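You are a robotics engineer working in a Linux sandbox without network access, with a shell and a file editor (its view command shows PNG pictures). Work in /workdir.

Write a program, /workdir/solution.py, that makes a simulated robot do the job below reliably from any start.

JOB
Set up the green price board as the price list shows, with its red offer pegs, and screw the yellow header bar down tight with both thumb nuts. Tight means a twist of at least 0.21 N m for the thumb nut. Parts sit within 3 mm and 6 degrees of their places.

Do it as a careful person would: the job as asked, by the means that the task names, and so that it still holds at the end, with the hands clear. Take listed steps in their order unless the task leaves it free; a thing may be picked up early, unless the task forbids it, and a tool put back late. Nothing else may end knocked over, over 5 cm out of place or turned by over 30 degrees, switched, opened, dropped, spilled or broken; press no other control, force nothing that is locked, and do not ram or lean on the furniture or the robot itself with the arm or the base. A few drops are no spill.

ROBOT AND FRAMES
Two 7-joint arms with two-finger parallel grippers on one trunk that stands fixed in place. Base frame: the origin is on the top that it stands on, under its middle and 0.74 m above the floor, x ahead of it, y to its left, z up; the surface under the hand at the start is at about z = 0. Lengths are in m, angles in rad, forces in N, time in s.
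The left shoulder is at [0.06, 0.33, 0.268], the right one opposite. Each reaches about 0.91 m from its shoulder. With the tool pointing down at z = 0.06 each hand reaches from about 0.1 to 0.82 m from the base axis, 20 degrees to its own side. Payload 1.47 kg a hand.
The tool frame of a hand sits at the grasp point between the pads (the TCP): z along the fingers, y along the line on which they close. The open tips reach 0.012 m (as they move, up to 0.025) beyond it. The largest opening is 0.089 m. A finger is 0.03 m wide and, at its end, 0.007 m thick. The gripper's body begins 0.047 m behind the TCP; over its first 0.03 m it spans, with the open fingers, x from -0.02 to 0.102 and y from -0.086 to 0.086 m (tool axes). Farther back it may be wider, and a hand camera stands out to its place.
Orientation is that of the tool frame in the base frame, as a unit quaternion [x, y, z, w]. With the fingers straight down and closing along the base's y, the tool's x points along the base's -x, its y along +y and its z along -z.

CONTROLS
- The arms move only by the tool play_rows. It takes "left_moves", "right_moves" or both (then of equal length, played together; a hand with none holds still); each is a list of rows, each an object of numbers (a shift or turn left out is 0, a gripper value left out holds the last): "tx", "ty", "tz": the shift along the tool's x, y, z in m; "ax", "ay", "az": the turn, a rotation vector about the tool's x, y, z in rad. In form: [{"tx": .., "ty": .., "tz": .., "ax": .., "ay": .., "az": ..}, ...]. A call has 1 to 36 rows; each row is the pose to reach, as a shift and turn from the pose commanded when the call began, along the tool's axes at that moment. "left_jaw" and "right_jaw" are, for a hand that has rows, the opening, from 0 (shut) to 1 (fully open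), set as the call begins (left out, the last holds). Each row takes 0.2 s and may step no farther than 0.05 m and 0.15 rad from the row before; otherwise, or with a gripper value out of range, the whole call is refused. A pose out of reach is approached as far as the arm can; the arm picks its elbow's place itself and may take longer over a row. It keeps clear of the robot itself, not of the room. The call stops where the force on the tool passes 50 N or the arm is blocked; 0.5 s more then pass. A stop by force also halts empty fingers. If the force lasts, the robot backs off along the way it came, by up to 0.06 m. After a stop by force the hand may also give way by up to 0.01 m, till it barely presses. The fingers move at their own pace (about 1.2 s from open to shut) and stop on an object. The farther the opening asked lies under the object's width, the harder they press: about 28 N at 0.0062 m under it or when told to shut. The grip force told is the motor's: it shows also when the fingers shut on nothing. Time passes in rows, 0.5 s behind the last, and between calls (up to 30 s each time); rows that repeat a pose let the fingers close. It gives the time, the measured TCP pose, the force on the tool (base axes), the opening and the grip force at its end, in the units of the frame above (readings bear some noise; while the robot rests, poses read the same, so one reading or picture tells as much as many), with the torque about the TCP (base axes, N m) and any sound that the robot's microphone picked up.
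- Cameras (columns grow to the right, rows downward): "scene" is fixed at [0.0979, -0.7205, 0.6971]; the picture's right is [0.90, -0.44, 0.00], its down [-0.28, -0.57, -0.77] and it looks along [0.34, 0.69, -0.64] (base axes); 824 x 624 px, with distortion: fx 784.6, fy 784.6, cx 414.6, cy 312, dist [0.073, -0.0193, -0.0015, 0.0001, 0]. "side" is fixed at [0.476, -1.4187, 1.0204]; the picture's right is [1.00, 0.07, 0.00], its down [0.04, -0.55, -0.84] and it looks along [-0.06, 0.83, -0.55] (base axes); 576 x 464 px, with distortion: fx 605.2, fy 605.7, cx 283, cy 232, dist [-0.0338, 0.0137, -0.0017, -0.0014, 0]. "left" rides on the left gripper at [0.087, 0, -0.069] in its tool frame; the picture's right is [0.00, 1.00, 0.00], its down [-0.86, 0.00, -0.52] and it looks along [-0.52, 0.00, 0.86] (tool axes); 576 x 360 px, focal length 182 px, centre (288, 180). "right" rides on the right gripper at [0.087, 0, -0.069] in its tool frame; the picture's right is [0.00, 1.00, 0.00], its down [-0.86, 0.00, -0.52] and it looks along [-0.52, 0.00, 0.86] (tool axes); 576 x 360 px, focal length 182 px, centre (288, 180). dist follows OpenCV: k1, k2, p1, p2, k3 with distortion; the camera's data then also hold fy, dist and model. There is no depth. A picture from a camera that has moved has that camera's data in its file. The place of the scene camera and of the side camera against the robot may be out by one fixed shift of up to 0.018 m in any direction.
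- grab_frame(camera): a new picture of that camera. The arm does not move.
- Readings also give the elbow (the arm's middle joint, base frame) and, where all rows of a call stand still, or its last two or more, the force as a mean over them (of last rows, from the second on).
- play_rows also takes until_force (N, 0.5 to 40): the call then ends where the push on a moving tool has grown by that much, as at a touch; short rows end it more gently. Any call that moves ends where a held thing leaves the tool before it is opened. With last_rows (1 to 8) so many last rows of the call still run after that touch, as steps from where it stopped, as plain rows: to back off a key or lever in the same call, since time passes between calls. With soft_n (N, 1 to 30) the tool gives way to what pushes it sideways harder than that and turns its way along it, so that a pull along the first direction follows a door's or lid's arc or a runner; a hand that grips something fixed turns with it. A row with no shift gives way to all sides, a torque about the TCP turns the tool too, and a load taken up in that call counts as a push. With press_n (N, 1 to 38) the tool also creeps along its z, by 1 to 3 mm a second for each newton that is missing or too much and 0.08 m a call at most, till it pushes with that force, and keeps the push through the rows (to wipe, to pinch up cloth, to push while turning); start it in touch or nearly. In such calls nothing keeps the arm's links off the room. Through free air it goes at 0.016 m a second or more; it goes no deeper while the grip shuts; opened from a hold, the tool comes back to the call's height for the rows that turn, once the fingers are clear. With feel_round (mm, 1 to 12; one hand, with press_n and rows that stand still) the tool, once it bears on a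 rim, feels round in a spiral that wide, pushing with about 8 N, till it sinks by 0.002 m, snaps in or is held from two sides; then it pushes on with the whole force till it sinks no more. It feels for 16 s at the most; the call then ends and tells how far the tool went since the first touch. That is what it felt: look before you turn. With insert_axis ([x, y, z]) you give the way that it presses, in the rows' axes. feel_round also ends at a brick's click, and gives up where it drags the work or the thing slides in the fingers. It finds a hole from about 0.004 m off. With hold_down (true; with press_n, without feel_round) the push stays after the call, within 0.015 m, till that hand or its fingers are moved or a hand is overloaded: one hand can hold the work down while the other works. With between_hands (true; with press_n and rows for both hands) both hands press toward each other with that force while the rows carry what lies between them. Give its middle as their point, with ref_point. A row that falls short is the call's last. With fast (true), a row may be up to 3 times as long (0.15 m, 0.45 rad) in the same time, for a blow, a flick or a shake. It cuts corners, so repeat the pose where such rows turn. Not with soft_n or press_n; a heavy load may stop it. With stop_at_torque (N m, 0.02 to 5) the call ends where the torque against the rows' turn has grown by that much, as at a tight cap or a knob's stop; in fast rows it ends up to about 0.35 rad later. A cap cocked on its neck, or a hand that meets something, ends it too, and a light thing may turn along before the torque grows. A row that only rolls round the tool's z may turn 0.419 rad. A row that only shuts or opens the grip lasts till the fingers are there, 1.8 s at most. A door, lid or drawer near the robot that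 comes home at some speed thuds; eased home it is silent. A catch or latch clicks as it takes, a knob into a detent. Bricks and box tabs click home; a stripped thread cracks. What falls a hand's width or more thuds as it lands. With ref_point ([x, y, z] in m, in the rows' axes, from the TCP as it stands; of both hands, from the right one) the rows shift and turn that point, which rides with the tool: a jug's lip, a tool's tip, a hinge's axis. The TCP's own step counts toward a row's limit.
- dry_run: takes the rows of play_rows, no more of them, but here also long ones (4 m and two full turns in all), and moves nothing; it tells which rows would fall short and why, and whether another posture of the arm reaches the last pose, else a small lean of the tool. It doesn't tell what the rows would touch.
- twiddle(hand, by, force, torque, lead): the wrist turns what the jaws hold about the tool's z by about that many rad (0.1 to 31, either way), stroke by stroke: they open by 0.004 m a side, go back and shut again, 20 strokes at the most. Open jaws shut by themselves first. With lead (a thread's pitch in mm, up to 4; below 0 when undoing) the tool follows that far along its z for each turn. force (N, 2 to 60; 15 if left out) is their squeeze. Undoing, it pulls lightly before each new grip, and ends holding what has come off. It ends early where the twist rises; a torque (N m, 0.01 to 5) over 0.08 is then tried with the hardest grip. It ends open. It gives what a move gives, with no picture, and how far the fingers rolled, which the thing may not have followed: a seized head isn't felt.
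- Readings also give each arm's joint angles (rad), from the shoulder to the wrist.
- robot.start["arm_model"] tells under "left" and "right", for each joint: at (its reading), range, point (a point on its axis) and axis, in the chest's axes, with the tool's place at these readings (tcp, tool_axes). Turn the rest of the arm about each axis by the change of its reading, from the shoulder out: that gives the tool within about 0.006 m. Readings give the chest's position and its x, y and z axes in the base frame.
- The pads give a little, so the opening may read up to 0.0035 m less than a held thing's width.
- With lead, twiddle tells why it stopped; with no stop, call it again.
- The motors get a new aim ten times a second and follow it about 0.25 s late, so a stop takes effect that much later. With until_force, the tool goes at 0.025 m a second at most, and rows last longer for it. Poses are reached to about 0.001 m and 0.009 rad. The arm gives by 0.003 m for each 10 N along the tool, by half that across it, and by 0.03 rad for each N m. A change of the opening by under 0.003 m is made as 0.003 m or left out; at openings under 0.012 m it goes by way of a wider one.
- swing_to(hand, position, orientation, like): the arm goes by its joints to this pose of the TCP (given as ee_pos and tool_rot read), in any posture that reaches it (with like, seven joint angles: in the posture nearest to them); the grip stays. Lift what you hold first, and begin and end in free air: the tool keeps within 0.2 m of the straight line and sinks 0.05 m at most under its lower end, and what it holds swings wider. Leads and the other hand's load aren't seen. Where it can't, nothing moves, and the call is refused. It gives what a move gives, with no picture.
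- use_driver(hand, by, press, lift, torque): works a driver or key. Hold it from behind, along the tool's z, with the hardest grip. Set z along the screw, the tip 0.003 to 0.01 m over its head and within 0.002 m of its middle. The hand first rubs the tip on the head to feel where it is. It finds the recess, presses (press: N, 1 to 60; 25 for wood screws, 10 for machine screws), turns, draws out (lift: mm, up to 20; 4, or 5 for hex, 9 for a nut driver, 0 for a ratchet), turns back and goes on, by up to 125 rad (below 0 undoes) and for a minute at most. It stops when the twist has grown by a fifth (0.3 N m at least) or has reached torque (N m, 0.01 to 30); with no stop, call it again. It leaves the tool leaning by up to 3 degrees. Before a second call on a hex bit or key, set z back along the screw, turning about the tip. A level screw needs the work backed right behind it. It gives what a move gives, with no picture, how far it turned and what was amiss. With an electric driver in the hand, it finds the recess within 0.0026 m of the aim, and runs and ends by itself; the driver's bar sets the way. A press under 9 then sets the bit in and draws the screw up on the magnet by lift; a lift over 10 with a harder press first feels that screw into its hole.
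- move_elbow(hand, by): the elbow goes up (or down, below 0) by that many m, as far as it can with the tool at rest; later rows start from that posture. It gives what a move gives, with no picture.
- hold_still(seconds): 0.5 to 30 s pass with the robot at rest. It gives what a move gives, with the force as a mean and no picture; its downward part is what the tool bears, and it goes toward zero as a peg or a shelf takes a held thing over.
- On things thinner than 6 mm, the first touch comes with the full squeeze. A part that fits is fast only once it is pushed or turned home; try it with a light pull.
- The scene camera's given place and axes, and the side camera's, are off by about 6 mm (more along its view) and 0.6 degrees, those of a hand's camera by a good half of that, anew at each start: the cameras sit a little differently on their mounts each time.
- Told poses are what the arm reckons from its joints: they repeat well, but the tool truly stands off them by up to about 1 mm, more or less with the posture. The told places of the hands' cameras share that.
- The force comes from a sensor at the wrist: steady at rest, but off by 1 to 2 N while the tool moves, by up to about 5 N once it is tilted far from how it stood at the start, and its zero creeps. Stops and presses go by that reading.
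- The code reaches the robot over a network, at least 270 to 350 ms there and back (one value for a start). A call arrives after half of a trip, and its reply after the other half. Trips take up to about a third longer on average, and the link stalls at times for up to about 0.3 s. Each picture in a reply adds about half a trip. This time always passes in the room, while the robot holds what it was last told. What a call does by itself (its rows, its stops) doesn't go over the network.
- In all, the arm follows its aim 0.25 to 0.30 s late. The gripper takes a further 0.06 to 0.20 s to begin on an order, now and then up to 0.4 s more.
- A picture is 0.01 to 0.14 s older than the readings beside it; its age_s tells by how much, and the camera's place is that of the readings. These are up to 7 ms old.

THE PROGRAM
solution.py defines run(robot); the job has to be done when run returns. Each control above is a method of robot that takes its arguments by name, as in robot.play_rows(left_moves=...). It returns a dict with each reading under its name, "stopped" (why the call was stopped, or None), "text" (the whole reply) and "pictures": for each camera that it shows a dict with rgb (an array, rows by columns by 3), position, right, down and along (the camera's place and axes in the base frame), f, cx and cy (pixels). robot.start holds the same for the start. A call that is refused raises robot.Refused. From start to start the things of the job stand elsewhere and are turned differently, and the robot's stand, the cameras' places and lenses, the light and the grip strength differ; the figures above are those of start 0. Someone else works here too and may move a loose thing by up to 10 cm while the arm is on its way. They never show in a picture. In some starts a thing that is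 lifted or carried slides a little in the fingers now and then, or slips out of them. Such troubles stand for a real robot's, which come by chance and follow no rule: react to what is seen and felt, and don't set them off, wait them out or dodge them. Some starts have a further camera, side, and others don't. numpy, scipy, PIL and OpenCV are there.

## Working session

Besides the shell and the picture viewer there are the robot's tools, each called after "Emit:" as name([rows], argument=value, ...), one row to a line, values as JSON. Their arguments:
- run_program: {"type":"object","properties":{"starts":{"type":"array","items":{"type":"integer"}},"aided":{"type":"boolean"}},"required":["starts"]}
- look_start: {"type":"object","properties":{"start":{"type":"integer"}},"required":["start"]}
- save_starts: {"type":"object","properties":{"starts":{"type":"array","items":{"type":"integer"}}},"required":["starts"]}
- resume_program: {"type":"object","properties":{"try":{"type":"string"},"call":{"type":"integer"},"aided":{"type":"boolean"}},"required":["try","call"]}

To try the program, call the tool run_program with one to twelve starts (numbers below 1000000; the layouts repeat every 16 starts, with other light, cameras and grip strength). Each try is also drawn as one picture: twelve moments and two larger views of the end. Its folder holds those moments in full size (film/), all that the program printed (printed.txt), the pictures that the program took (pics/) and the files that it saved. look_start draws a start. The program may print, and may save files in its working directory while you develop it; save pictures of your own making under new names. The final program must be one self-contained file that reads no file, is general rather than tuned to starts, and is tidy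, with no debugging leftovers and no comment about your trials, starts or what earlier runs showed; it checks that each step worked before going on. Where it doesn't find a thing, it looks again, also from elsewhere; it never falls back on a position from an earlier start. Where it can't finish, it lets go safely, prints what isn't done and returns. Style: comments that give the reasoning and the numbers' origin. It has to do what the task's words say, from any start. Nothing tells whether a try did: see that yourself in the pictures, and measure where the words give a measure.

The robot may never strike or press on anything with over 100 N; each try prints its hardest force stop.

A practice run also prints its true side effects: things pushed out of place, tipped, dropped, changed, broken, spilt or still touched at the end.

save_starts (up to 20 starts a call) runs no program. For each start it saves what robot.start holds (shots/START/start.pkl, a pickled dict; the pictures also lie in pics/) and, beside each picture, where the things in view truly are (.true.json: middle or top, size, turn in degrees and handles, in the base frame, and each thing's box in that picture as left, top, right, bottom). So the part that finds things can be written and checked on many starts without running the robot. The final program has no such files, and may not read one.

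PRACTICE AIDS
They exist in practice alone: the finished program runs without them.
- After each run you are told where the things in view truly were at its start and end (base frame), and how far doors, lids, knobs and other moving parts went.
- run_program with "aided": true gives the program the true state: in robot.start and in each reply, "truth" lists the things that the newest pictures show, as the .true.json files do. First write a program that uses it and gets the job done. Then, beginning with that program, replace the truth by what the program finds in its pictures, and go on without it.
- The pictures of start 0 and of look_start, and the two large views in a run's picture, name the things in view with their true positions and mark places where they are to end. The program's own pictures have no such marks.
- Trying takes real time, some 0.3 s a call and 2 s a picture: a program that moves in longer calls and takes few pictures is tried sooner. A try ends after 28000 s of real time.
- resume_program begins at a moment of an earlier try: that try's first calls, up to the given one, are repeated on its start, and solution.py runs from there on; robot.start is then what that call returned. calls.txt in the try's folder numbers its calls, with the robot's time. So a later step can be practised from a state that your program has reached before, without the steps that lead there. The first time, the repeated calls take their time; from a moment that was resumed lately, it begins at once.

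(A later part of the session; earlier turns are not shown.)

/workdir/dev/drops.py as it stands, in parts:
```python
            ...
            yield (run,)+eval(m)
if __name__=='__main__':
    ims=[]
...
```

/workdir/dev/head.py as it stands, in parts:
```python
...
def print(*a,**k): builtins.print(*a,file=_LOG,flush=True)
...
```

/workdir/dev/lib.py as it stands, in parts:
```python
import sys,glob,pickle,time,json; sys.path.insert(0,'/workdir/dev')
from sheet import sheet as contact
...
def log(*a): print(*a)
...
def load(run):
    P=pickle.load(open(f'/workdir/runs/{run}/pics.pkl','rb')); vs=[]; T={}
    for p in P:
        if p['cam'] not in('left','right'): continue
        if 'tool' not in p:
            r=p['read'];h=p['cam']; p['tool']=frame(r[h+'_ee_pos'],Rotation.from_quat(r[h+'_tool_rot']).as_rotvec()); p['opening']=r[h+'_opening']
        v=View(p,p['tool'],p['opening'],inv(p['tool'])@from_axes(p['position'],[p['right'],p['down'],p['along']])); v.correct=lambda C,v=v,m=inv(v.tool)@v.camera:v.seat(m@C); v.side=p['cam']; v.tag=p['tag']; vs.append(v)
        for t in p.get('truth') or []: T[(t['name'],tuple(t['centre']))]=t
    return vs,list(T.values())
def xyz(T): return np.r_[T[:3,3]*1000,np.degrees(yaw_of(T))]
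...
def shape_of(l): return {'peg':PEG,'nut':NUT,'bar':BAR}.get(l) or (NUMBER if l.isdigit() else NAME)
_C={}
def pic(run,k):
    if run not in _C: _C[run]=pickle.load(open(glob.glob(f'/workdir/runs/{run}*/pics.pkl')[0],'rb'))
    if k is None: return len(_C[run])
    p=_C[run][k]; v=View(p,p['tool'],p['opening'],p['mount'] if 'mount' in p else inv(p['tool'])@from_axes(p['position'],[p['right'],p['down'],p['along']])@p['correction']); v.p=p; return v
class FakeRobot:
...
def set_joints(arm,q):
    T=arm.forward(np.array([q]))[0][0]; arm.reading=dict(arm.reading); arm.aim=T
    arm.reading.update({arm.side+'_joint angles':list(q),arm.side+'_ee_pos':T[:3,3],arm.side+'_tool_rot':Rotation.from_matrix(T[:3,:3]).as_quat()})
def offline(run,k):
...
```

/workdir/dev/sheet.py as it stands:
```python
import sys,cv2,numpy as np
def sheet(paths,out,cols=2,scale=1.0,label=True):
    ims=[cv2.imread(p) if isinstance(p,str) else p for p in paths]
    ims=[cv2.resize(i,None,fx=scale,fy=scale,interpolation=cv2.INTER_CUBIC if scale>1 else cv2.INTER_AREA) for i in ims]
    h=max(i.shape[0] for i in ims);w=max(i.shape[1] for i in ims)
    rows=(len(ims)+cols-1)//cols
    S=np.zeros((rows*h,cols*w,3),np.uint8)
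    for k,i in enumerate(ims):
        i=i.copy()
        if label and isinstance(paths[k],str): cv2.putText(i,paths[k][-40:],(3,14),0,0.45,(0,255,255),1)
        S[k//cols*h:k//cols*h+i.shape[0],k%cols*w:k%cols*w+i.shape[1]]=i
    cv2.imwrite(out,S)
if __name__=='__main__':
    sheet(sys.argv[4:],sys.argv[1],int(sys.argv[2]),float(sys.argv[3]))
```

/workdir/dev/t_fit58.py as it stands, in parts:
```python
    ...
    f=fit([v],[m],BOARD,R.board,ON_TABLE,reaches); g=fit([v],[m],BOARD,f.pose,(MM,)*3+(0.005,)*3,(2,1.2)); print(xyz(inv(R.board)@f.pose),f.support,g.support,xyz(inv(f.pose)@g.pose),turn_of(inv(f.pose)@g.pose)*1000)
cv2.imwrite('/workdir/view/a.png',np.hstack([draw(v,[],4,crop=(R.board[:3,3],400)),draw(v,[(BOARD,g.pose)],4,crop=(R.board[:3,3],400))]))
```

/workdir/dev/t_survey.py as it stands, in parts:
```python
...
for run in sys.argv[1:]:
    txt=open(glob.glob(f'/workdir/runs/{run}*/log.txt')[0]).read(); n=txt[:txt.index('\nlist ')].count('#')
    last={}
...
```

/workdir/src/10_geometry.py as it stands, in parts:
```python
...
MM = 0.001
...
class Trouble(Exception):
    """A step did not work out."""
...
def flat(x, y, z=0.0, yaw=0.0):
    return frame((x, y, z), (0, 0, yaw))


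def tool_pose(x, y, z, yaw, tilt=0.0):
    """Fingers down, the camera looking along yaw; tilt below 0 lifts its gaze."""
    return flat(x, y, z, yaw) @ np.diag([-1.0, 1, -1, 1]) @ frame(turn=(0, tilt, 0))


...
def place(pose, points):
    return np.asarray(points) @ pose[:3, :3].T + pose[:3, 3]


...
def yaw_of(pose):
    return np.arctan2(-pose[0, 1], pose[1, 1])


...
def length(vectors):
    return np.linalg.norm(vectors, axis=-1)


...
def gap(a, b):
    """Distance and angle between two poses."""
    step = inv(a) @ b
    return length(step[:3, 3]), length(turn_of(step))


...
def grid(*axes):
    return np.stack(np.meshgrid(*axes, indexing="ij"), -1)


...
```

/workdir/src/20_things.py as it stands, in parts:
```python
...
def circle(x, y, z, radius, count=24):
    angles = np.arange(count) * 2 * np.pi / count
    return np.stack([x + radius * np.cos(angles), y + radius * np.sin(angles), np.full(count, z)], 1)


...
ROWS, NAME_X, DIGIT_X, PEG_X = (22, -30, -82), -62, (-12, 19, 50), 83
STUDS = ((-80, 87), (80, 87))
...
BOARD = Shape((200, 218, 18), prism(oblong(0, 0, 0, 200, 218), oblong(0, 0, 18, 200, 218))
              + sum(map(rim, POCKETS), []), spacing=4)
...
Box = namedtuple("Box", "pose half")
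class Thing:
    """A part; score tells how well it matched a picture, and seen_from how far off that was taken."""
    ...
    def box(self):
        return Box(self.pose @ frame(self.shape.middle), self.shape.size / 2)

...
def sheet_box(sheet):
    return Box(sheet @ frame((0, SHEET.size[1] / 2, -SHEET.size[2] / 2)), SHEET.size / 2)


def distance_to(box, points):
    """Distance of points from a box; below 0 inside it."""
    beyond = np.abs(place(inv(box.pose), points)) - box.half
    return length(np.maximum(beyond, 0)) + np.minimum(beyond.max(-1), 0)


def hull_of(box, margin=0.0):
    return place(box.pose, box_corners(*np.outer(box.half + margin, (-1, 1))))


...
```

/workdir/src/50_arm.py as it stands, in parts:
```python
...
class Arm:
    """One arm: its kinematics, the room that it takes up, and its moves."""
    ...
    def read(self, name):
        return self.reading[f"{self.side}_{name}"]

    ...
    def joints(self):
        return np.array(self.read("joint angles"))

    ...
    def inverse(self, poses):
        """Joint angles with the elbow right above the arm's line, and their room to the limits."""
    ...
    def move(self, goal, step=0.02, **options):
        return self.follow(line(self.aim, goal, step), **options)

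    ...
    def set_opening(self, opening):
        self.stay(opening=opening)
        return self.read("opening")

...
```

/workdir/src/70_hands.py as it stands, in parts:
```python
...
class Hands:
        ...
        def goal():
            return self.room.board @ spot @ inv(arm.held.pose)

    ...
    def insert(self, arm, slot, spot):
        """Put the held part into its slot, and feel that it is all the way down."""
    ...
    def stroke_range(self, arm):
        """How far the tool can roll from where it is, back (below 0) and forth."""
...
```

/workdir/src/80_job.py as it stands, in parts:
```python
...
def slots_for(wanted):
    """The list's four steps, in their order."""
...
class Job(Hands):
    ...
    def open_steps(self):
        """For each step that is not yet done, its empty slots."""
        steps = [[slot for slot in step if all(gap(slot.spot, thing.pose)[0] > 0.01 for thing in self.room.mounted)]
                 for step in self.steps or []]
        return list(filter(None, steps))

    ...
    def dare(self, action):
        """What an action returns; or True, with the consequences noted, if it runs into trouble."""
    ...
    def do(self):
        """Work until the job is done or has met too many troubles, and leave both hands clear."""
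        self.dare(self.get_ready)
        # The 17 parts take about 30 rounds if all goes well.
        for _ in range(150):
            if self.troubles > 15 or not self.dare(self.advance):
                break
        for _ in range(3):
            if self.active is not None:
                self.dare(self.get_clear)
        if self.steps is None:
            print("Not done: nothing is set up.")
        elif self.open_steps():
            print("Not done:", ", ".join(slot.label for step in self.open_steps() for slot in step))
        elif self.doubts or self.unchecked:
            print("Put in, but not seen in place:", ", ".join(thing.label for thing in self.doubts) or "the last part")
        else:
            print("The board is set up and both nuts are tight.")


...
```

```bash
cd /workdir; cat src/30_view.py src/45_fallen.py; head -30 src/35_prints.py | cut -c1-200; sed -n 66,84p src/50_arm.py
```

```text
# --------------------------------------------------------------------------------------
# Pictures, and fitting shapes to their edges
# --------------------------------------------------------------------------------------

class View:
    """A picture from a hand camera."""

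    def __init__(self, picture, tool, opening, mount):
        self.rgb = picture["rgb"].astype(np.float32)
        self.grey = self.rgb @ np.float32([0.35, 0.5, 0.15])
        self.focal, self.centre = picture["f"], np.array([picture["cx"], picture["cy"]]) - 0.5
        # Hues that run from about -1 to 1 whatever the brightness.
        r, g, b = np.moveaxis(cv2.GaussianBlur(self.rgb, (0, 0), 0.8), 2, 0)
        self.green = np.clip(((g - r) / (g + r + 12) - 0.05) / 0.06, -1, 1)
        self.red, self.yellow = (r - np.maximum(g, b)) / (r + 20), (np.minimum(r, g) - b) / (g + 20)
        self.tint = np.log(np.dstack([r + 6, g + 6]) / np.dstack([g + 6, b + 6]))
        self.tool, self.opening, self.blurs = tool, opening, {}
        self.seat(mount)

    def seat(self, mount):
        """Put the camera at its pose on the tool, and mark the pixels that the hand itself covers."""
        self.camera = self.tool @ mount
        self.eye = self.camera[:3, 3]
        self.hand = np.zeros(self.grey.shape, np.uint8)
        body = ((-0.034, 0.034), (-0.055, 0.055), (-0.048, -0.062))
        for ranges in finger_boxes(self.opening) + [body]:
            self.paint(self.hand, place(self.tool, box_corners(*ranges)))
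        self.hand = cv2.dilate(self.hand, np.ones((7, 7), np.uint8))

    def project(self, points):
        seen = place(inv(self.camera), points)
        uv = seen[..., :2] / np.maximum(seen[..., 2:], 1e-4) * self.focal + self.centre
        return np.clip(uv, -3e4, 3e4).astype(np.float32)

    def paint(self, mask, corners, value=1):
        """Fill in the picture of a convex body, cut off where it runs behind the camera."""
        depth = place(inv(self.camera), corners)[:, 2] - 0.015
        points = list(corners[depth > 0])
        for i, j in zip(*np.nonzero((depth[:, None] > 0) & (depth[None] < 0))):
            points.append(corners[i] + (corners[j] - corners[i]) * depth[i] / (depth[i] - depth[j]))
        if points:
            cv2.fillConvexPoly(mask, cv2.convexHull(self.project(points).round().astype(np.int32)), value)

    def open_pixels(self, boxes=()):
        """1 where neither the hand nor one of the boxes is in the way."""
        mask = 1 - self.hand
        for box in boxes:
            self.paint(mask, hull_of(box, 2 * MM), 0)
        return cv2.copyMakeBorder(mask[3:-3, 3:-3], 3, 3, 3, 3, cv2.BORDER_CONSTANT, value=0)

    def sample(self, image, points, how=cv2.INTER_LINEAR):
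        return pixels(image, self.project(points), how)

    def smooth(self, cell, point):
        """The grey picture, blurred to suit samples that lie a cell apart near the point."""
        sigma = max(0.25, round(1.6 * cell * self.focal / length(point - self.eye)) / 4)
        if sigma not in self.blurs:
            self.blurs[sigma] = cv2.GaussianBlur(self.grey, (0, 0), sigma)
        return self.blurs[sigma]


def pixels(image, uv, how=cv2.INTER_LINEAR):
    """Values of an image at any array of places; 0 outside of it."""
    count = uv.size // 2
    sheet = np.zeros((count // 1024 + 1, 1024, 2), np.float32)
    sheet.reshape(-1, 2)[:count] = uv.reshape(-1, 2)
    values = cv2.remap(image, sheet, None, how)
    return values.reshape(-1, *image.shape[2:])[:count].reshape(uv.shape[:-1] + image.shape[2:])


def nearest_edges(view, image, points, along, reach):
    """For points on a shape's edges: the best colour step within reach (px) across each edge."""
    uv = view.project(points)
    tangent = unit(view.project(points + MM * along) - uv)
    normal = tangent[:, ::-1] * (1, -1)
    offsets = np.arange(-reach - 1, reach + 1.01, 0.25)
    spots = uv[:, None] + normal[:, None] * offsets[:, None]
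    profile = sum(pixels(image, spots + shift * tangent[:, None], cv2.INTER_CUBIC) for shift in (-1, 0, 1)) / 3
    step = length(profile[:, 4:] - profile[:, :-4])
    before, here, after, offsets = step[:, :-2], step[:, 1:-1], step[:, 2:], offsets[3:-3]
    merit = np.where((here >= before) & (here > after), here * np.exp(-0.5 * (offsets / reach) ** 2), 0)
    best = np.arange(len(uv)), merit.argmax(1)
    between = (before - after)[best] / np.minimum((before - 2 * here + after)[best], -1e-6)
    shift = offsets[best[1]] + 0.125 * np.clip(between, -1, 1)
    return uv + normal * shift[:, None], normal, np.where(merit[best] > 0, here[best], 0)


Fit = namedtuple("Fit", "pose support count correction")

# How far a fit may be expected to move: shifts (m) and turns (rad) along the base's axes.
ON_TABLE = (0.01, 0.01, 1e-6, 1e-6, 1e-6, 0.1)
ANY_WAY = (0.005,) * 3 + (0.15,) * 3
FIXED = (1e-6,) * 6


def fit(views, masks, shape, pose, freedom, reaches, mount=FIXED, axes=np.eye(3)):
    """Move a shape, and the camera on its mount if that is set free, onto the pictures' edges.

    The search narrows through the reaches (px); while they are wide it goes by the
    silhouette alone, which is hard to mistake. support is the share of edges found in place.
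    """
    basis = block_diag(*[pose[:3, :3].T @ axes] * 2, np.eye(6))
    stiffness = basis / np.r_[freedom, mount] ** 2 @ basis.T
    moved, correction = np.zeros(12), np.eye(4)
    cameras = [view.camera for view in views]
    for reach in reaches:
        found, count = [], 0
        for view, mask, camera in zip(views, masks, cameras):
            view.camera = camera @ correction
            eye = place(inv(pose), view.camera[:3, 3])
            use = shape.showing(eye, reach > 4) & (view.sample(mask, place(pose, shape.points), 0) > 0)
            if use.any():
                points = shape.points[use]
                image = 50 * view.green[..., None] if shape is BOARD and reach > 4 else view.rgb
                uv, normal, strength = nearest_edges(view, image, place(pose, points),
                                                     shape.along[use] @ pose[:3, :3].T, reach)
                # Grain makes steps of about 3 grey levels.
                good = strength > 4
                found.append((view, camera, points[good], uv[good], normal[good]))
                count += use.sum()
            view.camera = camera
        if count < 8:
            return Fit(pose, 0.0, count, correction)
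        for _ in range(3):
            misses, rates = [], []
            for view, camera, points, uv, normal in found:
                to_camera = inv(camera @ correction) @ pose
                seen = place(to_camera, points)
                slope = seen[:, :2] / seen[:, 2:]
                misses.append(((uv - slope * view.focal - view.centre) * normal).sum(1))
                pull = np.c_[normal, -(slope * normal).sum(1)] * view.focal / seen[:, 2:]
                own = pull @ to_camera[:3, :3]
                rates.append(np.hstack([own, np.cross(points, own), -pull, -np.cross(seen, pull)]))
            miss, rate = np.concatenate(misses), np.vstack(rates)
            spread = max(0.4, reach / 3)
            weight = 1 / (spread ** 2 + miss ** 2)
            step = np.linalg.solve((rate.T * weight) @ rate + stiffness, (rate.T * weight) @ miss - stiffness @ moved)
            moved += step
            pose = pose @ frame(step[:3], step[3:6])
            correction = correction @ frame(step[6:9], step[9:])
    return Fit(pose, (np.abs(miss) < 0.7).sum() / count, count, correction)


# --------------------------------------------------------------------------------------
# Finding the price list and the board, the two green things
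# --------------------------------------------------------------------------------------

def search_green(views, masks, points, weights, ranges, steps):
    """The x, y and yaw at which the points with a weight above 0 fall on green and the others don't."""
    maps = [view.green * mask for view, mask in zip(views, masks)]
    steps = np.array(steps)
    for _ in range(4):
        trials = grid(*[np.arange(low, high, step) for (low, high), step in zip(ranges, steps)])
        scores = np.zeros(trials.shape[:3])
        for k, yaw in enumerate(trials[0, 0, :, 2]):
            spots = (trials[:, :, k] * (1, 1, 0))[:, :, None] + place(flat(0, 0, 0, yaw), points)
            scores[:, :, k] = sum(view.sample(green, spots, 0) for view, green in zip(views, maps)) @ weights
        x, y, yaw = best = trials[np.unravel_index(scores.argmax(), scores.shape)]
        ranges, steps = np.c_[best - 2 * steps, best + 2.1 * steps], steps / 2
    return flat(x, y, 0, yaw), scores.max()


def within(corners, points):
    return ((points >= corners.min(0)) & (points <= corners.max(0)))[:, :2].all(1)


def find_sheet(views, board):
    """The price list's sheet, anywhere on the table in front and facing the robot; or None."""
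    points = box_corners(np.linspace(-200, 100, 18), np.linspace(20, 280, 14), [0.0])
    green = within(LIST_PANEL, points) & ~np.any([within(tile, points) for tile in LIST_TILES + [LIST_HEADER]], 0)
    weights = np.where(green, 1 / green.sum(), -1 / (~green).sum())
    masks = [view.open_pixels([Thing("board", BOARD, board).box()]) for view in views]
    foot, score = search_green(views, masks, place(LEAN, points * MM), weights,
                               [(0.3, 0.8), (-0.4, 0.45), (-2.2, -0.9)], (0.014, 0.014, 0.1))
    return foot @ LEAN if score > 1 else None


def fit_sheet(views, rough):
    """The tiles lie 4 mm apart, so a fit that starts that far off takes one edge for the next."""
    masks = [view.open_pixels() for view in views]
    fits = [fit(views, masks, SHEET, rough @ frame((x * MM, 0, 0)), (0.01, 0.01, 0.002, 0.005, 0.005, 0.05),
                (4, 4, 3, 2, 1.2))
            for x in (-5, 0, 5)]
    return max(fits, key=lambda each: each.support).pose


def find_board(views):
    """The board's place, up to a half turn; or None."""
    corners = oblong(0, 0, 18, 200, 218)
    points, weights = [], []
    # Points at several distances inside and outside of the outline guide wide and fine steps alike.
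    for a, b in zip(corners, np.roll(corners, -1, 0)):
        for t, inward in zip(np.linspace(0.05, 0.95, 20), itertools.cycle((2, -16, 8, -4, 25, -2, 16, -8, 4, -25))):
            points.append(a + t * (b - a) + inward * unit(np.cross(UP, b - a)))
            weights.append(np.sign(inward) / 40)
    pose, score = search_green(views, [view.open_pixels() for view in views], np.array(points) * MM,
                               weights, [(0.1, 0.65), (-0.4, 0.45), (0, np.pi)], (0.014, 0.014, 0.13))
    return pose if score > 1 else None


def fit_board(views, rough, blockers, mount=FIXED):
    """Of the ways round that the board may lie, the one whose pockets match."""
    masks = [view.open_pixels(blockers) for view in views]
    fits = [fit(views, masks, BOARD, rough @ flat(0, 0, 0, turn), ON_TABLE, (14, 8, 5, 3, 2, 1.2), mount)
            for turn in (0, np.pi)]
    return max(fits, key=lambda each: each.support)


# --------------------------------------------------------------------------------------
# Finding a part that has fallen, and may lie any way round and on top of others
# --------------------------------------------------------------------------------------

# log(red / green) and log(green / blue), less those of the table; for vivid things, their paler spots.
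TINTS = {"table": (0, 0), "board": (-0.6, -0.09), "number": (-0.19, -0.2), "pine": (-0.14, 0.03),
         "softener": (0, -0.5), "drink mix": (0.2, 0.5), "peg": (0.7, -0.08), "nut": (0.05, 1.0), "bar": (0.05, 1.0)}
LOOK_ALIKES = ({"nut", "bar", "drink mix"}, {"bar", "peg"})  # brass in the shade, and red print
SURE = 0.7  # true poses get 0.7 to 0.95 of their edges matched, and chance ones up to 0.65


def evidence(view, room, label):
    """1 where a picture has a part's colour, -1 where it has another, 0 where known things interfere."""
    def kind(name):
        return name if name in TINTS else "number"

    alike = {kind(label)}.union(*(group for group in LOOK_ALIKES if label in group))
    tints = view.tint - room.table_tint(view)
    misses = {name: length(tints - tint) for name, tint in TINTS.items()}
    others = np.min([miss for name, miss in misses.items() if name not in alike], 0)
    signs = np.clip((others - misses[kind(label)]) / 0.06, -1, 1).astype(np.float32)
    signs[(view.grey < 25) & (signs < 0) & (view.green < 0)] = 0  # too dark to have a colour
    signs = cv2.morphologyEx(signs, cv2.MORPH_CLOSE, np.ones((4, 4), np.uint8))
    for thing in room.parts():
        covered = np.zeros(signs.shape, np.uint8)
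        view.paint(covered, place(thing.pose, thing.shape.points))
        covered = cv2.dilate(covered, np.ones((3, 3), np.uint8)) > 0
        signs[covered] = np.maximum(signs[covered], 0) * (kind(thing.label) not in alike)
    return signs * view.open_pixels([sheet_box(room.sheet)])


def likely_poses(shape, filled, point, count=10):
    """Unlike poses near a point that keep a shape within the space that the pictures allow."""
    chance, cell = np.random.default_rng(0), 2 * MM
    steps = np.arange(-1, 1, cell / (shape.size[0] + 0.02)) * (shape.size[0] + 0.02)
    heights = np.arange(-0.01, 0.1, cell)
    volume = ndimage.gaussian_filter(filled(grid(point[0] + steps, point[1] + steps, heights)), 0.8)
    origin = np.array([point[0] + steps[0], point[1] + steps[0], heights[0]])
    probes = shape.points[chance.permutation(len(shape.points))[:60]] - shape.middle
    probes -= MM * np.sign(probes)

    def merit(turns, middles):
        cells = (probes @ turns.as_matrix().transpose(0, 2, 1) + middles[:, None] - origin) / cell
        values = ndimage.map_coordinates(volume, np.moveaxis(cells, 2, 0), order=0, cval=-1)
        # Of two poses that fit alike, the lower one is the likelier.
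        return values.mean(1) - 3 * middles[:, 2]

    turns = Rotation.from_quat(chance.normal(size=(20000, 4)))
    middles = point + chance.normal(size=(20000, 3)) * (0.2 * shape.size[0], 0.2 * shape.size[0], 4 * MM)
    best = np.argsort(-merit(turns, middles))[:120]
    turns, middles = turns[best], middles[best]
    for spread in np.geomspace(4 * MM, 0.7 * MM, 8):
        parents = np.repeat(np.arange(120), 40)
        nudges = chance.normal(size=(len(parents), 6)) * spread * (np.arange(len(parents)) % 40 > 0)[:, None]
        turns = turns[parents] * Rotation.from_rotvec(nudges[:, 3:] / (length(shape.size) - shape.size) / 1.2)
        middles = middles[parents] + nudges[:, :3]
        merits = merit(turns, middles).reshape(120, 40)
        best = np.arange(120) * 40 + merits.argmax(1)
        turns, middles = turns[best], middles[best]
    poses, axes = [], slice(0 if shape in LETTERING else 2, 3)
    for k in np.argsort(-merits.max(1)):
        pose = frame(middles[k], turns[k].as_rotvec()) @ frame(-shape.middle)
        if len(poses) < count and all(np.abs(pose - other)[:3, axes].max() > 0.3 for other in poses):
            poses.append(pose)
    return poses


def rival_poses(shape, pose, floors):
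    """Poses that take up nearly the same space as a given one: turned over, or come to rest."""
    turns = Rotation.create_group("O" if shape is NUMBER else "D4" if shape is NAME else "D2", "X")
    poses = [pose @ frame(shape.middle, turn) @ frame(-shape.middle) for turn in turns.as_rotvec()]
    x, y, _ = place(pose, shape.middle)
    level = pose[:3, np.abs(pose[2, :3]).argmin()]
    for floor, rest in itertools.product(floors, rests(shape)):
        count = 4 if shape in LETTERING else 1 if abs(rest[2, 2]) > 0.9 else 8
        yaws = np.arctan2(level[1], level[0]) + np.arange(count) * 2 * np.pi / count
        poses += [flat(x, y, floor, yaw) @ rest for yaw in yaws]
    return poses


def best_pose(views, masks, lost, filled, fits):
    """Of several fits, the one that explains most: edges, colour and print."""
    shape, most = lost.shape, max(each.count for each in fits) + 1

    def merit(match):
        inner = place(match.pose, shape.middle + 0.9 * (shape.points - shape.middle))
        # Where nothing else tells, a part is the way up that it was.
        total = ((match.support - 0.4) * match.count / most + 0.3 * filled(inner).mean()
                 + 0.03 * match.pose[:3, 2] @ lost.pose[:3, 2])
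        if shape in LETTERING:
            prints = [LETTERING[shape].compare(view, mask, match.pose @ LETTERING[shape].face, 2)
                      for view, mask in zip(views, masks)]
            scores = [score * (label == lost.label) for score, label, _ in prints if label]
            total += 0.4 * (max(scores) - 0.5) if scores else 0
        return total

    return max(sorted(fits, key=lambda each: -each.support)[:20], key=merit)


def find_fallen(views, room, lost):
    """The best match for a lost part within 25 cm of where it was; its score is its edges' support.

    Colour tells which space it may take up in all pictures at once, and edges tell the rest.
    """
    shape, maps = lost.shape, [evidence(view, room, lost.label) for view in views]
    masks = [view.open_pixels([sheet_box(room.sheet)]) for view in views]
    # The board counts as solid up to the floors of its pockets.
    solids = [Box(room.board, BOARD.size / 2 * (1, 1, 0) + UP * POCKET_FLOOR)] + [each.box() for each in room.parts()]

    def filled(points):
        signs = np.array([view.sample(signs, points, 0) for view, signs in zip(views, maps)])
        share = (signs.sum(0) + np.minimum(signs, 0).sum(0)) / np.maximum(np.abs(signs).sum(0), 3)
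        share, hopeful = np.where(points[..., 2] < -MM, -1, np.maximum(share, -1)), share > -1
        for box in solids:
            share[hopeful] = np.where(distance_to(box, points[hopeful]) < -3 * MM, -1, share[hopeful])
        return share

    def settle(poses):
        return [fit(views, masks, shape, pose, ANY_WAY, (4, 3, 2, 1.2)) for pose in poses]

    steps, (x, y, _) = np.arange(-0.25, 0.25, 4 * MM), lost.middle()
    points = grid(x + steps, y + steps, np.arange(2 * MM, 0.075, 4 * MM))
    bulk = ndimage.gaussian_filter(np.maximum(filled(points), 0), 1.6, mode="constant")
    peaks = (bulk == ndimage.maximum_filter(bulk, 9 if shape is not BAR else 41)) & (bulk > 0.15)
    points, bulk = points[peaks], bulk[peaks]
    # Near places come first, and those where something tall stood before come last.
    bulk *= np.exp(-length(points - (x, y, 0)) / 0.2) / (1 + 2 * (room.height_at(points) > 0.08))
    best = Thing(lost.label, shape, lost.pose)
    for peak in points[np.argsort(-bulk)[:4]]:
        floors = (POCKET_FLOOR, BOARD_TOP) if distance_to(room.board_box(), peak * (1, 1, 0)) < 0 else (0,)
        fits = settle(likely_poses(shape, filled, peak))
        for _ in range(2):
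            match = best_pose(views, masks, lost, filled, fits)
            fits += settle(rival_poses(shape, match.pose, floors))
            if gap(match.pose, best_pose(views, masks, lost, filled, fits).pose)[0] < 2 * MM:
                break
        match = best_pose(views, masks, lost, filled, fits)
        if match.support > best.score and filled(place(match.pose, shape.middle[None]))[0] > -0.5:
            best = Thing(lost.label, shape, squared(shape, match.pose), match.support)
        if best.score > SURE:
            break
    return best


def squared(shape, pose):
    """A pose rid of small errors if it stands on the table; a round part's with its y axis level."""
    if Thing(None, shape, pose).stands():
        return flat(*place(pose, shape.middle)[:2], 0, yaw_of(pose) * (shape in LETTERING))
    if shape in LETTERING:
        return pose
    axis = pose[:3, 2]
    level = unit(np.cross(UP, axis + (1e-6, 0, 0)))
    return from_axes(pose[:3, 3], [np.cross(level, axis), level, axis])


def in_place(views, room, thing):
    """Whether the upper face of a part on the board shows within 3 mm of its place, and rightly printed."""
    lid, masks = LIDS[thing.shape], [room.mask_for(view, thing) for view in views]
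    freedom = ANY_WAY if thing.shape in LETTERING else ANY_WAY[:3] + FIXED[3:]
    found = fit(views, masks, lid, thing.pose, freedom, (4, 3, 2, 1.2))
    miss = length(place(found.pose, lid.points) - place(thing.pose, lid.points)).max()
    score, label = 0, None
    if thing.shape in LETTERING:
        lettering = LETTERING[thing.shape]
        score, label, _ = max((lettering.compare(view, mask, found.pose @ lettering.face, 2)
                               for view, mask in zip(views, masks)), key=lambda match: match[0])
    log("  check", thing.label, "s%.2f n%d d%.1f" % (found.support, found.count, miss * 1000), label, "%.2f" % score)  #DBG
    return found.support > 0.55 and miss < 3 * MM and (label == thing.label or score < 0.88)


# --------------------------------------------------------------------------------------
# Telling the parts apart. The prints were traced from close pictures, 1.25 mm to a character.
# --------------------------------------------------------------------------------------

PRINTS = {
    tuple("01234"): """
|            |            |            |            |            |
|   .+++.    |      ++.   |   ..++..   |   ..++..   |    ++++++  |
|  +######.  |     +##+   |  .######.  |  ++####+.  |    +#####  |
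| .#######+  |   .+###+   | .+#######. | .#######+  |   .######  |
| +###++###. |  .#####+   | .###++###+ | +###++###. |   +######  |
| +##+  ###+ |  .#+###+   | +##+  +##+ | +##.  +##. |   +#++###  |
| ###+  +##+ |  .. ###+   | +##+  +##+ | .++.  +##. |   ##+.###  |
| ###+  +##+ |     ###+   | +##+  +##+ |      .+##. |  .##..###  |
| ###+  +##+ |     ###+   | .++.  +##+ |     .+##+. |  +## .###  |
| ###.  +##+ |     ###+   |      .###. |     +###.  |  +#+ .###  |
| ###.  +##+ |     ###+   |      +##+  |     +###.  | .##+ .###  |
| ###.  +##+ |     ###+   |     .###.  |     .+##+  | .##. .###  |
| ###.  +##+ |     ###+   |    .+##+   |      .+##. | +##  .###  |
| +##+  +##+ |     ###+   |    +##+    | ...   +##. | +#+  .###  |
| +##+  +##+ |     ###+   |   +###.    | +#+.  +##. |.###..+###+ |
| +##+  +##+ |     ###+   |  .###.     |.+##.  +##. |.########## |
| +##+  ###+ |     ###+   |  +##+      | +##. .+##. |.########## |
| +###++###. |     ###+   | .###++..+. | +##+++###. |.++++++###+ |
| .#######+  |     ###+   | +########+ | .#######+  |      .###  |
|  +#####+.  |     ###+   | +########+ |  +#####+.  |      .###  |
|   ..++.    |     ++++   | .++++++++. |   ..++.    |      .+++  |
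|            |            |            |            |            |""",
        free = [0, 1, 3, 4, 5, 6]
        for _ in range(25):
            tools, points, axes = self.forward(angles)
            turn = turn_of(poses[:, :3, :3] @ tools[:, :3, :3].transpose(0, 2, 1))
            error = np.hstack([poses[:, :3, 3] - tools[:, :3, 3], 0.3 * turn])
            if length(error).max() < 0.5 * MM:
                break
            rates = np.concatenate([np.cross(axes, tools[:, None, :3, 3] - points), 0.3 * axes], 2)[:, free]
            step = np.linalg.solve(rates @ rates.transpose(0, 2, 1) + 1e-4 * np.eye(6),
                                   rates @ error[..., None])[..., 0]
            angles[:, free] += step / np.maximum(1, np.abs(step).max(1, keepdims=True) / 0.4)
        angles[:, 6] = wrap(angles[:, 6])
        spare = np.minimum(angles - self.limits[:, 0], self.limits[:, 1] - angles)
        # Near the end of its last joint the arm swings its elbow aside, so that one keeps more.
        spare[:, 6] -= 0.15
        # With the hand in line with the forearm, the wrist may flip over into a cramped posture.
        spare[:, 5] = np.minimum(spare[:, 5], angles[:, 5] - 0.2)
        return angles, np.where(length(error) < MM, spare.min(1), -1.0)
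```

```bash
cd /workdir; cat > dev/t_layouts.py <<'EOF'
import sys; sys.path.insert(0,"/workdir/dev")
from lib import *
import os,re
# newest run for each layout, at the first picture after the survey + search
best={}
for d in sorted(glob.glob('/workdir/runs/0[23]*_start*')):
    if not os.path.exists(d+'/pics.pkl') or not os.path.exists(d+'/log.txt'): continue
    t=open(d+'/log.txt').read()
    if '\nplan ' in t and '\nlist ' in t and 'both nuts' in open(d+'/printed.txt').read(): best[int(d.split('start')[1])%16]=os.path.basename(d)
L={}
for lay,run in sorted(best.items()):
    t=open(f'/workdir/runs/{run}/log.txt').read(); n=t[:t.index('\nplan ')].count('#')
    try:
        J=offline(run,n)
    except Exception as e: print(lay,run,e); continue
    R=J.room; lib_=sys.modules['lib']
    # nuts that were found later
    allp={}
    for k in range(n,pic(run,None)):
        for l,T in pic(run,k).p['loose']:
            if l in('nut','bar') and sum(x.label==l for x in R.loose)<(2 if l=='nut' else 1) and all(gap(x.pose,T)[0]>.03 for x in R.loose): R.loose.append(Thing(l,shape_of(l),T,2,.2))
    L[lay]=dict(run=run,board=R.board,sheet=R.sheet,loose=[(x.label,x.pose) for x in R.loose],bases=[a.base for a in J.arms],heights=R.heights,bare=R.bare,free=R.free)
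    print(lay,run,len(R.loose),xyz(R.board).round(),xyz(R.sheet).round(),[(a.base*1000).round() for a in J.arms],flush=True)
    lib_._C.clear()
pickle.dump(L,open('/workdir/dev/layouts.pkl','wb'))
EOF
timeout 560 python dev/t_layouts.py
```

```text
0 027_start48 19 [387.  27.  -0.  83.] [527.  16.   1. -89.] [array([ 60., 330.]), array([  60., -330.])]
1 027_start49 18 [349. 187.   0. -90.] [526. 205.   1. -89.] [array([ 60., 330.]), array([  60., -330.])]
2 031_start66 18 [ 401.   13.    0. -171.] [529.  20.   1. -90.] [array([ 60., 330.]), array([  60., -330.])]
3 031_start67 19 [256.  16.   0. -78.] [525. -29.   1. -90.] [array([ 60., 330.]), array([  60., -330.])]
5 027_start53 19 [396.   4.  -0. -89.] [521.  -3.   1. -90.] [array([ 60., 330.]), array([  60., -330.])]
6 027_start54 19 [392.  38.  -0. -86.] [528.  20.   2. -90.] [array([ 60., 330.]), array([  60., -330.])]
7 027_start55 19 [398. -87.   0. -85.] [528. -80.   2. -90.] [array([ 60., 330.]), array([  60., -330.])]
8 031_start72 19 [286.  22.   0.   5.] [475.   1.   1. -90.] [array([ 60., 330.]), array([  60., -330.])]
9 031_start73 19 [286. 130.  -0. -79.] [530. 120.   1. -90.] [array([ 60., 330.]), array([  60., -330.])]
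10 029_start58 19 [346. -56.   0. -92.] [517. -63.   1. -88.] [array([ 60., 330.]), array([  60., -330.])]
11 031_start75 19 [314. 120.   0.  79.] [465. 153.   1. -89.] [array([ 60., 330.]), array([  60., -330.])]
12 029_start60 19 [350.  20.  -0.  93.] [513.  72.   1. -89.] [array([ 60., 330.]), array([  60., -330.])]
13 031_start77 19 [351. 173.   0.  -6.] [528. 163.   1. -90.] [array([ 60., 330.]), array([  60., -330.])]
14 029_start62 19 [392.  -5.   0. -93.] [530.  51.   2. -90.] [array([ 60., 330.]), array([  60., -330.])]
15 029_start63 20 [ 379.   25.   -0. -170.] [528.  20.   1. -90.] [array([ 60., 330.]), array([  60., -330.])]
```

```bash
cd /workdir; ls runs | grep -E "start(4|20|36|52|68)$"; cat runs/027_start52/printed.txt; grep -n "TROUBLE\|^list\|OVER\|real" runs/027_start52/log.txt | cut -c1-200; cat > dev/plot_layouts.py <<'EOF'
import sys; sys.path.insert(0,"/workdir/dev")
from lib import *
def plot(board,sheet,loose,title='',heights=None,S=0.36):
    im=np.full((int(900*S),int(1200*S),3),255,np.uint8)
    f=lambda p:np.c_[(600-p[:,1]*1000)*S,(820-p[:,0]*1000)*S].round().astype(np.int32)
    if heights is not None:
        V=grid(np.arange(-0.1,0.95,.012),np.arange(-.85,.85,.012))
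        for p,h in zip(f(V[heights>0]),heights[heights>0]): cv2.circle(im,tuple(map(int,p)),2,(int(255-300*h),)*3,-1)
    def poly(b,c): cv2.polylines(im,[cv2.convexHull(f(hull_of(b)))],True,c,1)
    poly(Thing('b',BOARD,board).box(),(0,120,0)); poly(sheet_box(sheet),(200,0,0))
    for x,y in STUDS: cv2.circle(im,tuple(map(int,f(place(board,np.array([[x,y,0]])*MM))[0])),2,(0,120,0),-1)
    for y in(.33,-.33): cv2.circle(im,tuple(map(int,f(np.array([[.06,y]]))[0])),int(52*S),(0,0,0),1)
    cv2.circle(im,tuple(map(int,f(np.array([[0,0.]]))[0])),int(45*S),(0,0,0),1)
    for l,T in loose:
        poly(Thing(l,shape_of(l),T).box(),{'peg':(0,0,255),'nut':(0,160,220),'bar':(0,160,220),'6':(255,0,255),'8':(255,0,255)}.get(l,(0,0,0)))
    cv2.putText(im,title,(4,14),0,.5,0); return im
if __name__=='__main__':
    L=pickle.load(open('/workdir/dev/layouts.pkl','rb')); ims=[plot(v['board'],v['sheet'],v['loose'],str(k),v['heights']) for k,v in L.items()]
    ims+=[np.full_like(ims[0],255)]*(16-len(ims))
    cv2.imwrite('/workdir/view/a.png',np.vstack([np.hstack(ims[i:i+4]) for i in range(0,16,4)]))
EOF
python dev/plot_layouts.py
```

```text
026_start20
027_start52
028_start52
Trouble: the fingers do not fit at the place of the peg.
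OVER BUDGET
3:list p120ps175d349p [479.1, 20.1, 1.2, -89.9] ['0', '1', '1', '2', '3', '4', '5', '6', '7', '8', '9', 'bar', 'drink mix', 'nut', 'nut', 'peg', 'peg', 'pine', 'softener'] []
103:TROUBLE Trouble the fingers do not fit at the place of the peg [228.7, -85.9, 104.1, 91.1]
242:OVER BUDGET
243:real 2101 cpu 173
```

View /workdir/view/a.png

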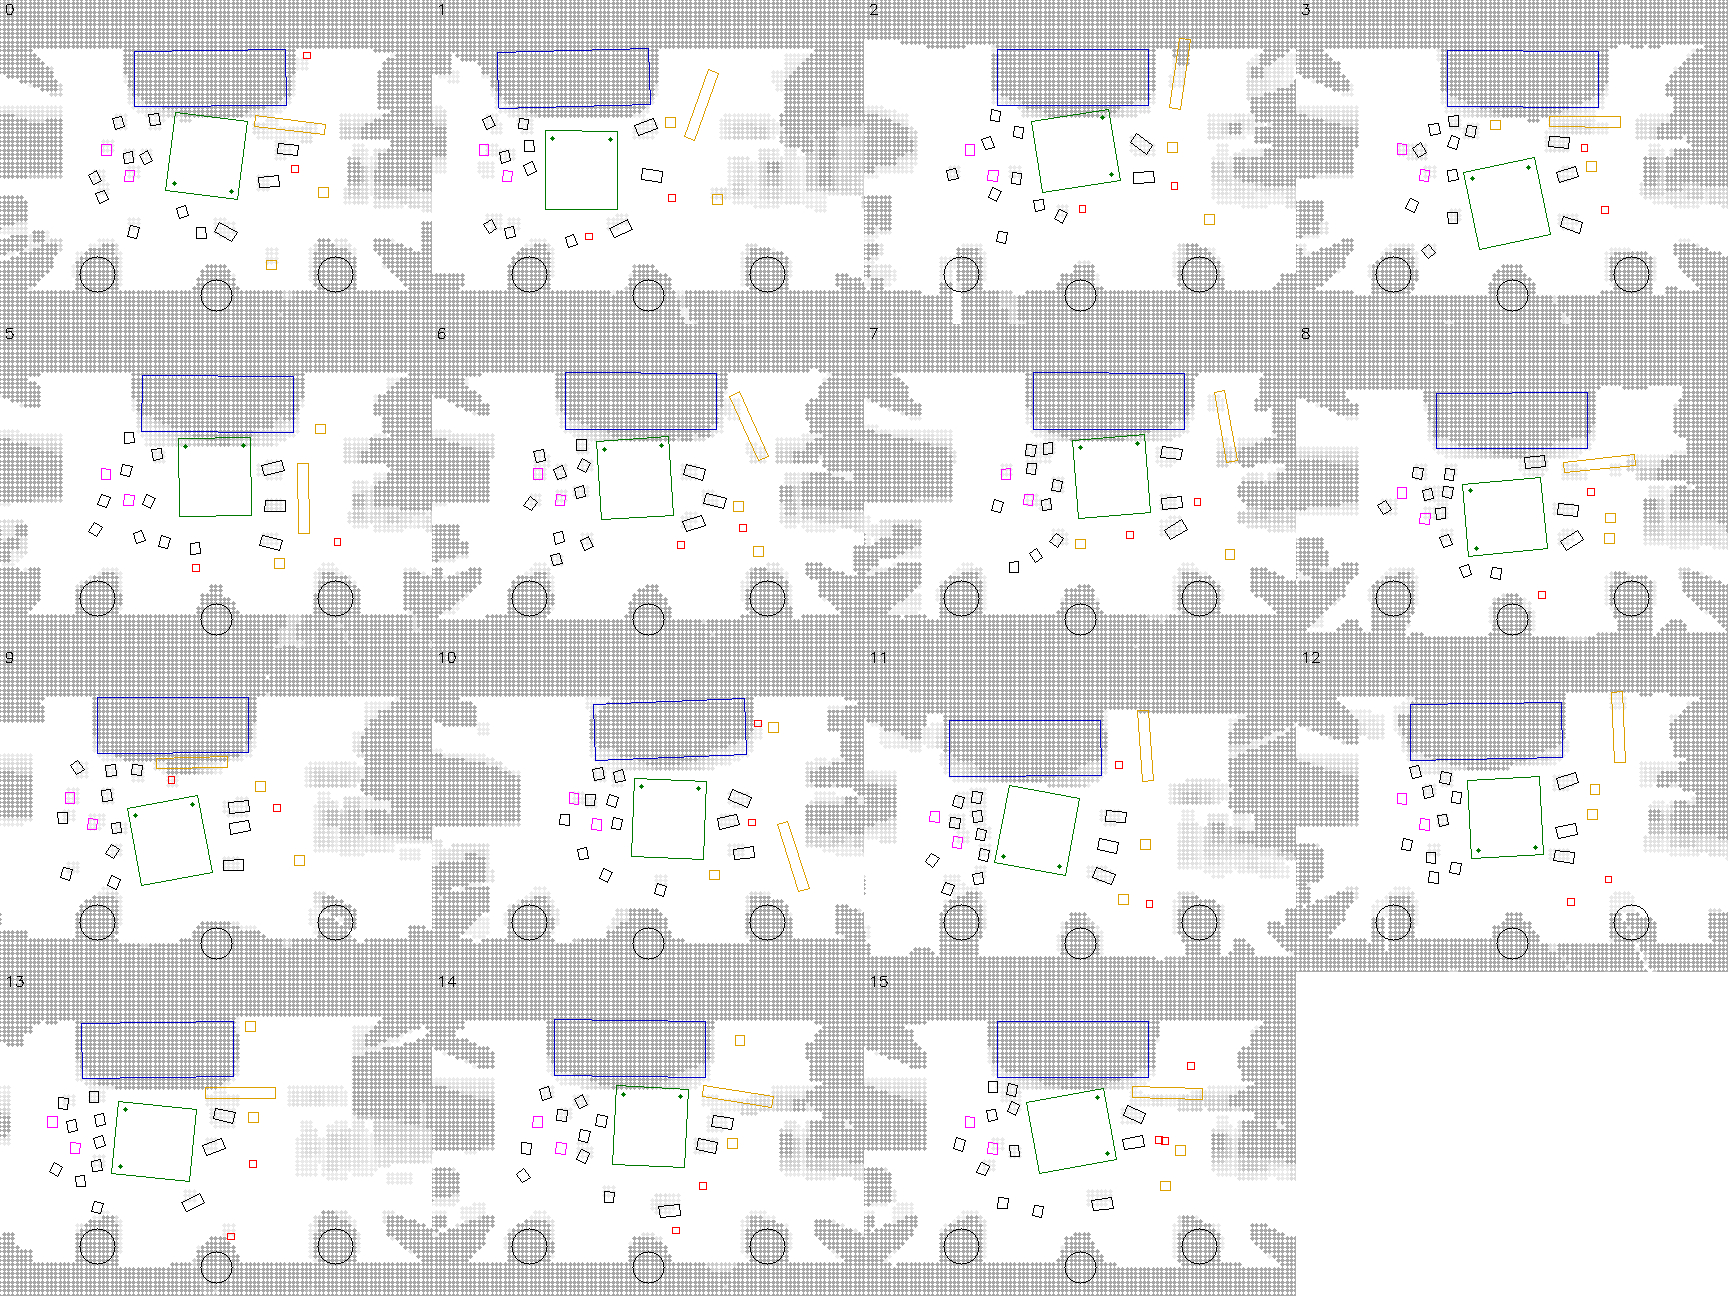

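```bash
cd /workdir; cat > dev/t_synth.py <<'EOF'
import sys; sys.path.insert(0,"/workdir/dev")
import lib
from lib import *
from plot_layouts import plot
L=pickle.load(open('/workdir/dev/layouts.pkl','rb'))
WANTED=[('pine',NAME_X,22),('1',-12,22),('2',19,22),('0',50,22),('peg',83,22),('softener',NAME_X,-30),('1',-12,-30),('7',19,-30),('5',50,-30),('drink mix',NAME_X,-82),('3',-12,-82),('4',19,-82),('9',50,-82),('peg',83,-82)]
LAB=['0','1','1','2','3','4','5','6','7','8','9','bar','drink mix','nut','nut','peg','peg','pine','softener']
def outline(t):
    P=place(t.pose,t.shape.points); return P[P[:,2]<0.02]*(1,1,0)+(0,0,.002)
def make(seed,GAP=0.016):
    g=np.random.default_rng(seed); base=L[list(L)[seed%len(L)]]; sheet=base['sheet']
    foot=Box(flat(sheet[0,3]+.1,sheet[1,3],0,yaw_of(sheet)),np.array([.21,.1,.05]))
    for _ in range(999):
        B=flat(g.uniform(.25,.41),sheet[1,3]+g.normal()*.03,0,g.choice([-90,-90,-90,90,0,180])*np.pi/180+g.uniform(-.2,.2)); bt=Thing('b',BOARD,B)
        if distance_to(foot,outline(bt)).min()>.012: break
    V=grid(np.arange(-0.1,0.95,.012),np.arange(-.85,.85,.012)); H=base['heights'].copy()
    old=[Thing(l,shape_of(l),T) for l,T in base['loose']]; P=np.dstack([V,np.zeros(V.shape[:2])]); bare=base['bare'].copy()
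    for t in old+[Thing('b',BOARD,base['board'])]:
        d=distance_to(t.box(),P); H[(d<.04)&(H<.1)]=0; bare|=d<.02
    tall=ndimage.minimum_filter(H,3)>0; tall&=(np.abs(V[...,1]-sheet[1,3])>.3)&(V[...,0]>.2); dist=ndimage.distance_transform_edt(~tall)*.012
    things=[]
    for l in sorted(LAB,key=lambda l:-shape_of(l).size[0]):
        src=[T for k,T in L[list(L)[g.integers(len(L))]]['loose'] if k==l] or [T for k,T in L[0]['loose'] if k==l]
        T0=src[g.integers(len(src))]
        for n in range(5000):
            s=.03+n*2e-4; t=Thing(l,shape_of(l),flat(T0[0,3]+g.normal()*s,T0[1,3]+g.normal()*s,0,(yaw_of(T0)+g.normal()*.2)*(l not in('peg','nut'))),2,.2); O=outline(t)
            if min(distance_to(b,O).min() for b in [bt.box()]+[x.box() for x in things])<GAP or any(distance_to(t.box(),outline(x)).min()<GAP for x in things): continue
            if distance_to(foot,O).min()<.013 or O[:,0].max()>sheet[0,3]+.195 or O[:,0].min()<.055: continue
            if min(length(O[:,:2]-(.06,y)).min() for y in(.33,-.33))<.083 or length(O[:,:2]).min()<.085 or np.abs(O[:,1]).max()>.48: continue
            c=np.round((O[:,:2]-V[0,0])/.012).astype(int)
            if dist[c[:,0],c[:,1]].min()<.02: continue
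            break
        things.append(t)
    return B,sheet,things,H,bare
def play(s,rows,goal,opening=None,**o):
    q=s.inverse(goal[None])[0][0]; op=s.read('opening'); set_joints(s,q); s.aim=goal; s.reading['stopped']=None
    s.reading.update({s.side+'_ee_pos':goal[:3,3],s.side+'_tool_rot':Rotation.from_matrix(goal[:3,:3]).as_quat()})
    if opening is not None: s.reading[s.side+'_opening']=opening
    return True
Arm.play=play; Arm.can_follow=lambda s,p:True; Arm.raise_elbow=lambda s:False
class Sim(Job):
    def look(s,arm):
        class V: tool=arm.aim; opening=arm.read('opening')
        return V
    def refit_board(s,*a): pass
    def measure_hold(s,*a): pass
    def inspect(s): s.unchecked=False
    def search(s): return False
    def hunt(s,lost): s.room.lost.remove(lost); s.room.loose.append(lost)
    def close_on(s,arm,grasp,width): arm.move(grasp); arm.set_opening(width); return True
    def lower(s,arm,goal,m): arm.move(goal)
    def screw_down(s,arm):
        b,f=s.stroke_range(arm); s.strokes.append(round(f-b,1))
        if f-b<1.2: raise Trouble('there is no room to turn the nut')
def build(seed):
    B,sheet,things,H,bare=make(seed); J=Sim(FakeRobot(0)); R=J.room; R.board,R.sheet,R.loose,R.heights,R.bare=B,sheet,things,H,bare; R.note=lambda v:None
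    J.steps=slots_for(WANTED); J.strokes=[]
    for a in J.arms: set_joints(a,a.inverse(tool_pose(0.23,a.sign*0.5,0.35,-a.sign*np.pi/4)[None])[0][0]); a.resting=a.joints()
    return J
def simulate(seed,verbose=False):
    J=build(seed); R=J.room; logs=[]; lib.log=lambda *a:(logs.append(' '.join(map(str,a))),verbose and print(logs[-1])); lib.print=lambda *a:None; t=time.time()
    for _ in range(80):
        if J.troubles>5 or not J.dare(J.advance): break
    left=[s.label for st in J.open_steps() for s in st]
    print(seed,'OK ' if not left else 'FAIL',left[:4],'shifts',sum('SHIFT' in l for l in logs),'strokes',J.strokes,sorted({l.split('[')[0][8:] for l in logs if 'TROUBLE' in l}),J.troubles,'%.0fs'%(time.time()-t),flush=True)
    if left: cv2.imwrite(f'/workdir/view/syn{seed}.png',plot(R.board,R.sheet,[(x.label,x.pose) for x in R.loose+R.lost],f'{seed} {left[0]}',R.heights))
    return J
if __name__=='__main__':
    for seed in range(int(sys.argv[1]),int(sys.argv[2])): simulate(seed,len(sys.argv)>3)
EOF
export OMP_NUM_THREADS=1 OPENBLAS_NUM_THREADS=1; (timeout 560 python dev/t_synth.py 0 30 > /tmp/s0.txt 2>&1 &) ; timeout 560 python dev/t_synth.py 30 60 > /tmp/s1.txt 2>&1; cat /tmp/s0.txt /tmp/s1.txt
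```

```text
0 OK  [] shifts 3 strokes [5.4, 4.9] [] 0 34s
30 OK  [] shifts 4 strokes [5.4, 5.4] [] 0 44s
31 OK  [] shifts 4 strokes [5.4, 5.4] [] 0 45s
32 OK  [] shifts 3 strokes [5.4, 5.5] [] 0 37s
33 OK  [] shifts 4 strokes [5.4, 5.4] [] 0 42s
34 OK  [] shifts 2 strokes [5.4, 5.4] [] 0 40s
35 OK  [] shifts 3 strokes [5.4, 5.5] [] 0 38s
36 OK  [] shifts 5 strokes [5.5, 5.4] [] 0 54s
37 OK  [] shifts 4 strokes [5.1, 5.4] [] 0 43s
38 OK  [] shifts 3 strokes [5.4, 5.2] [] 0 31s
39 OK  [] shifts 2 strokes [5.4, 5.4] [] 0 29s
40 OK  [] shifts 4 strokes [5.4, 5.4] [] 0 48s
41 OK  [] shifts 5 strokes [5.4, 5.1] [] 0 65s
```

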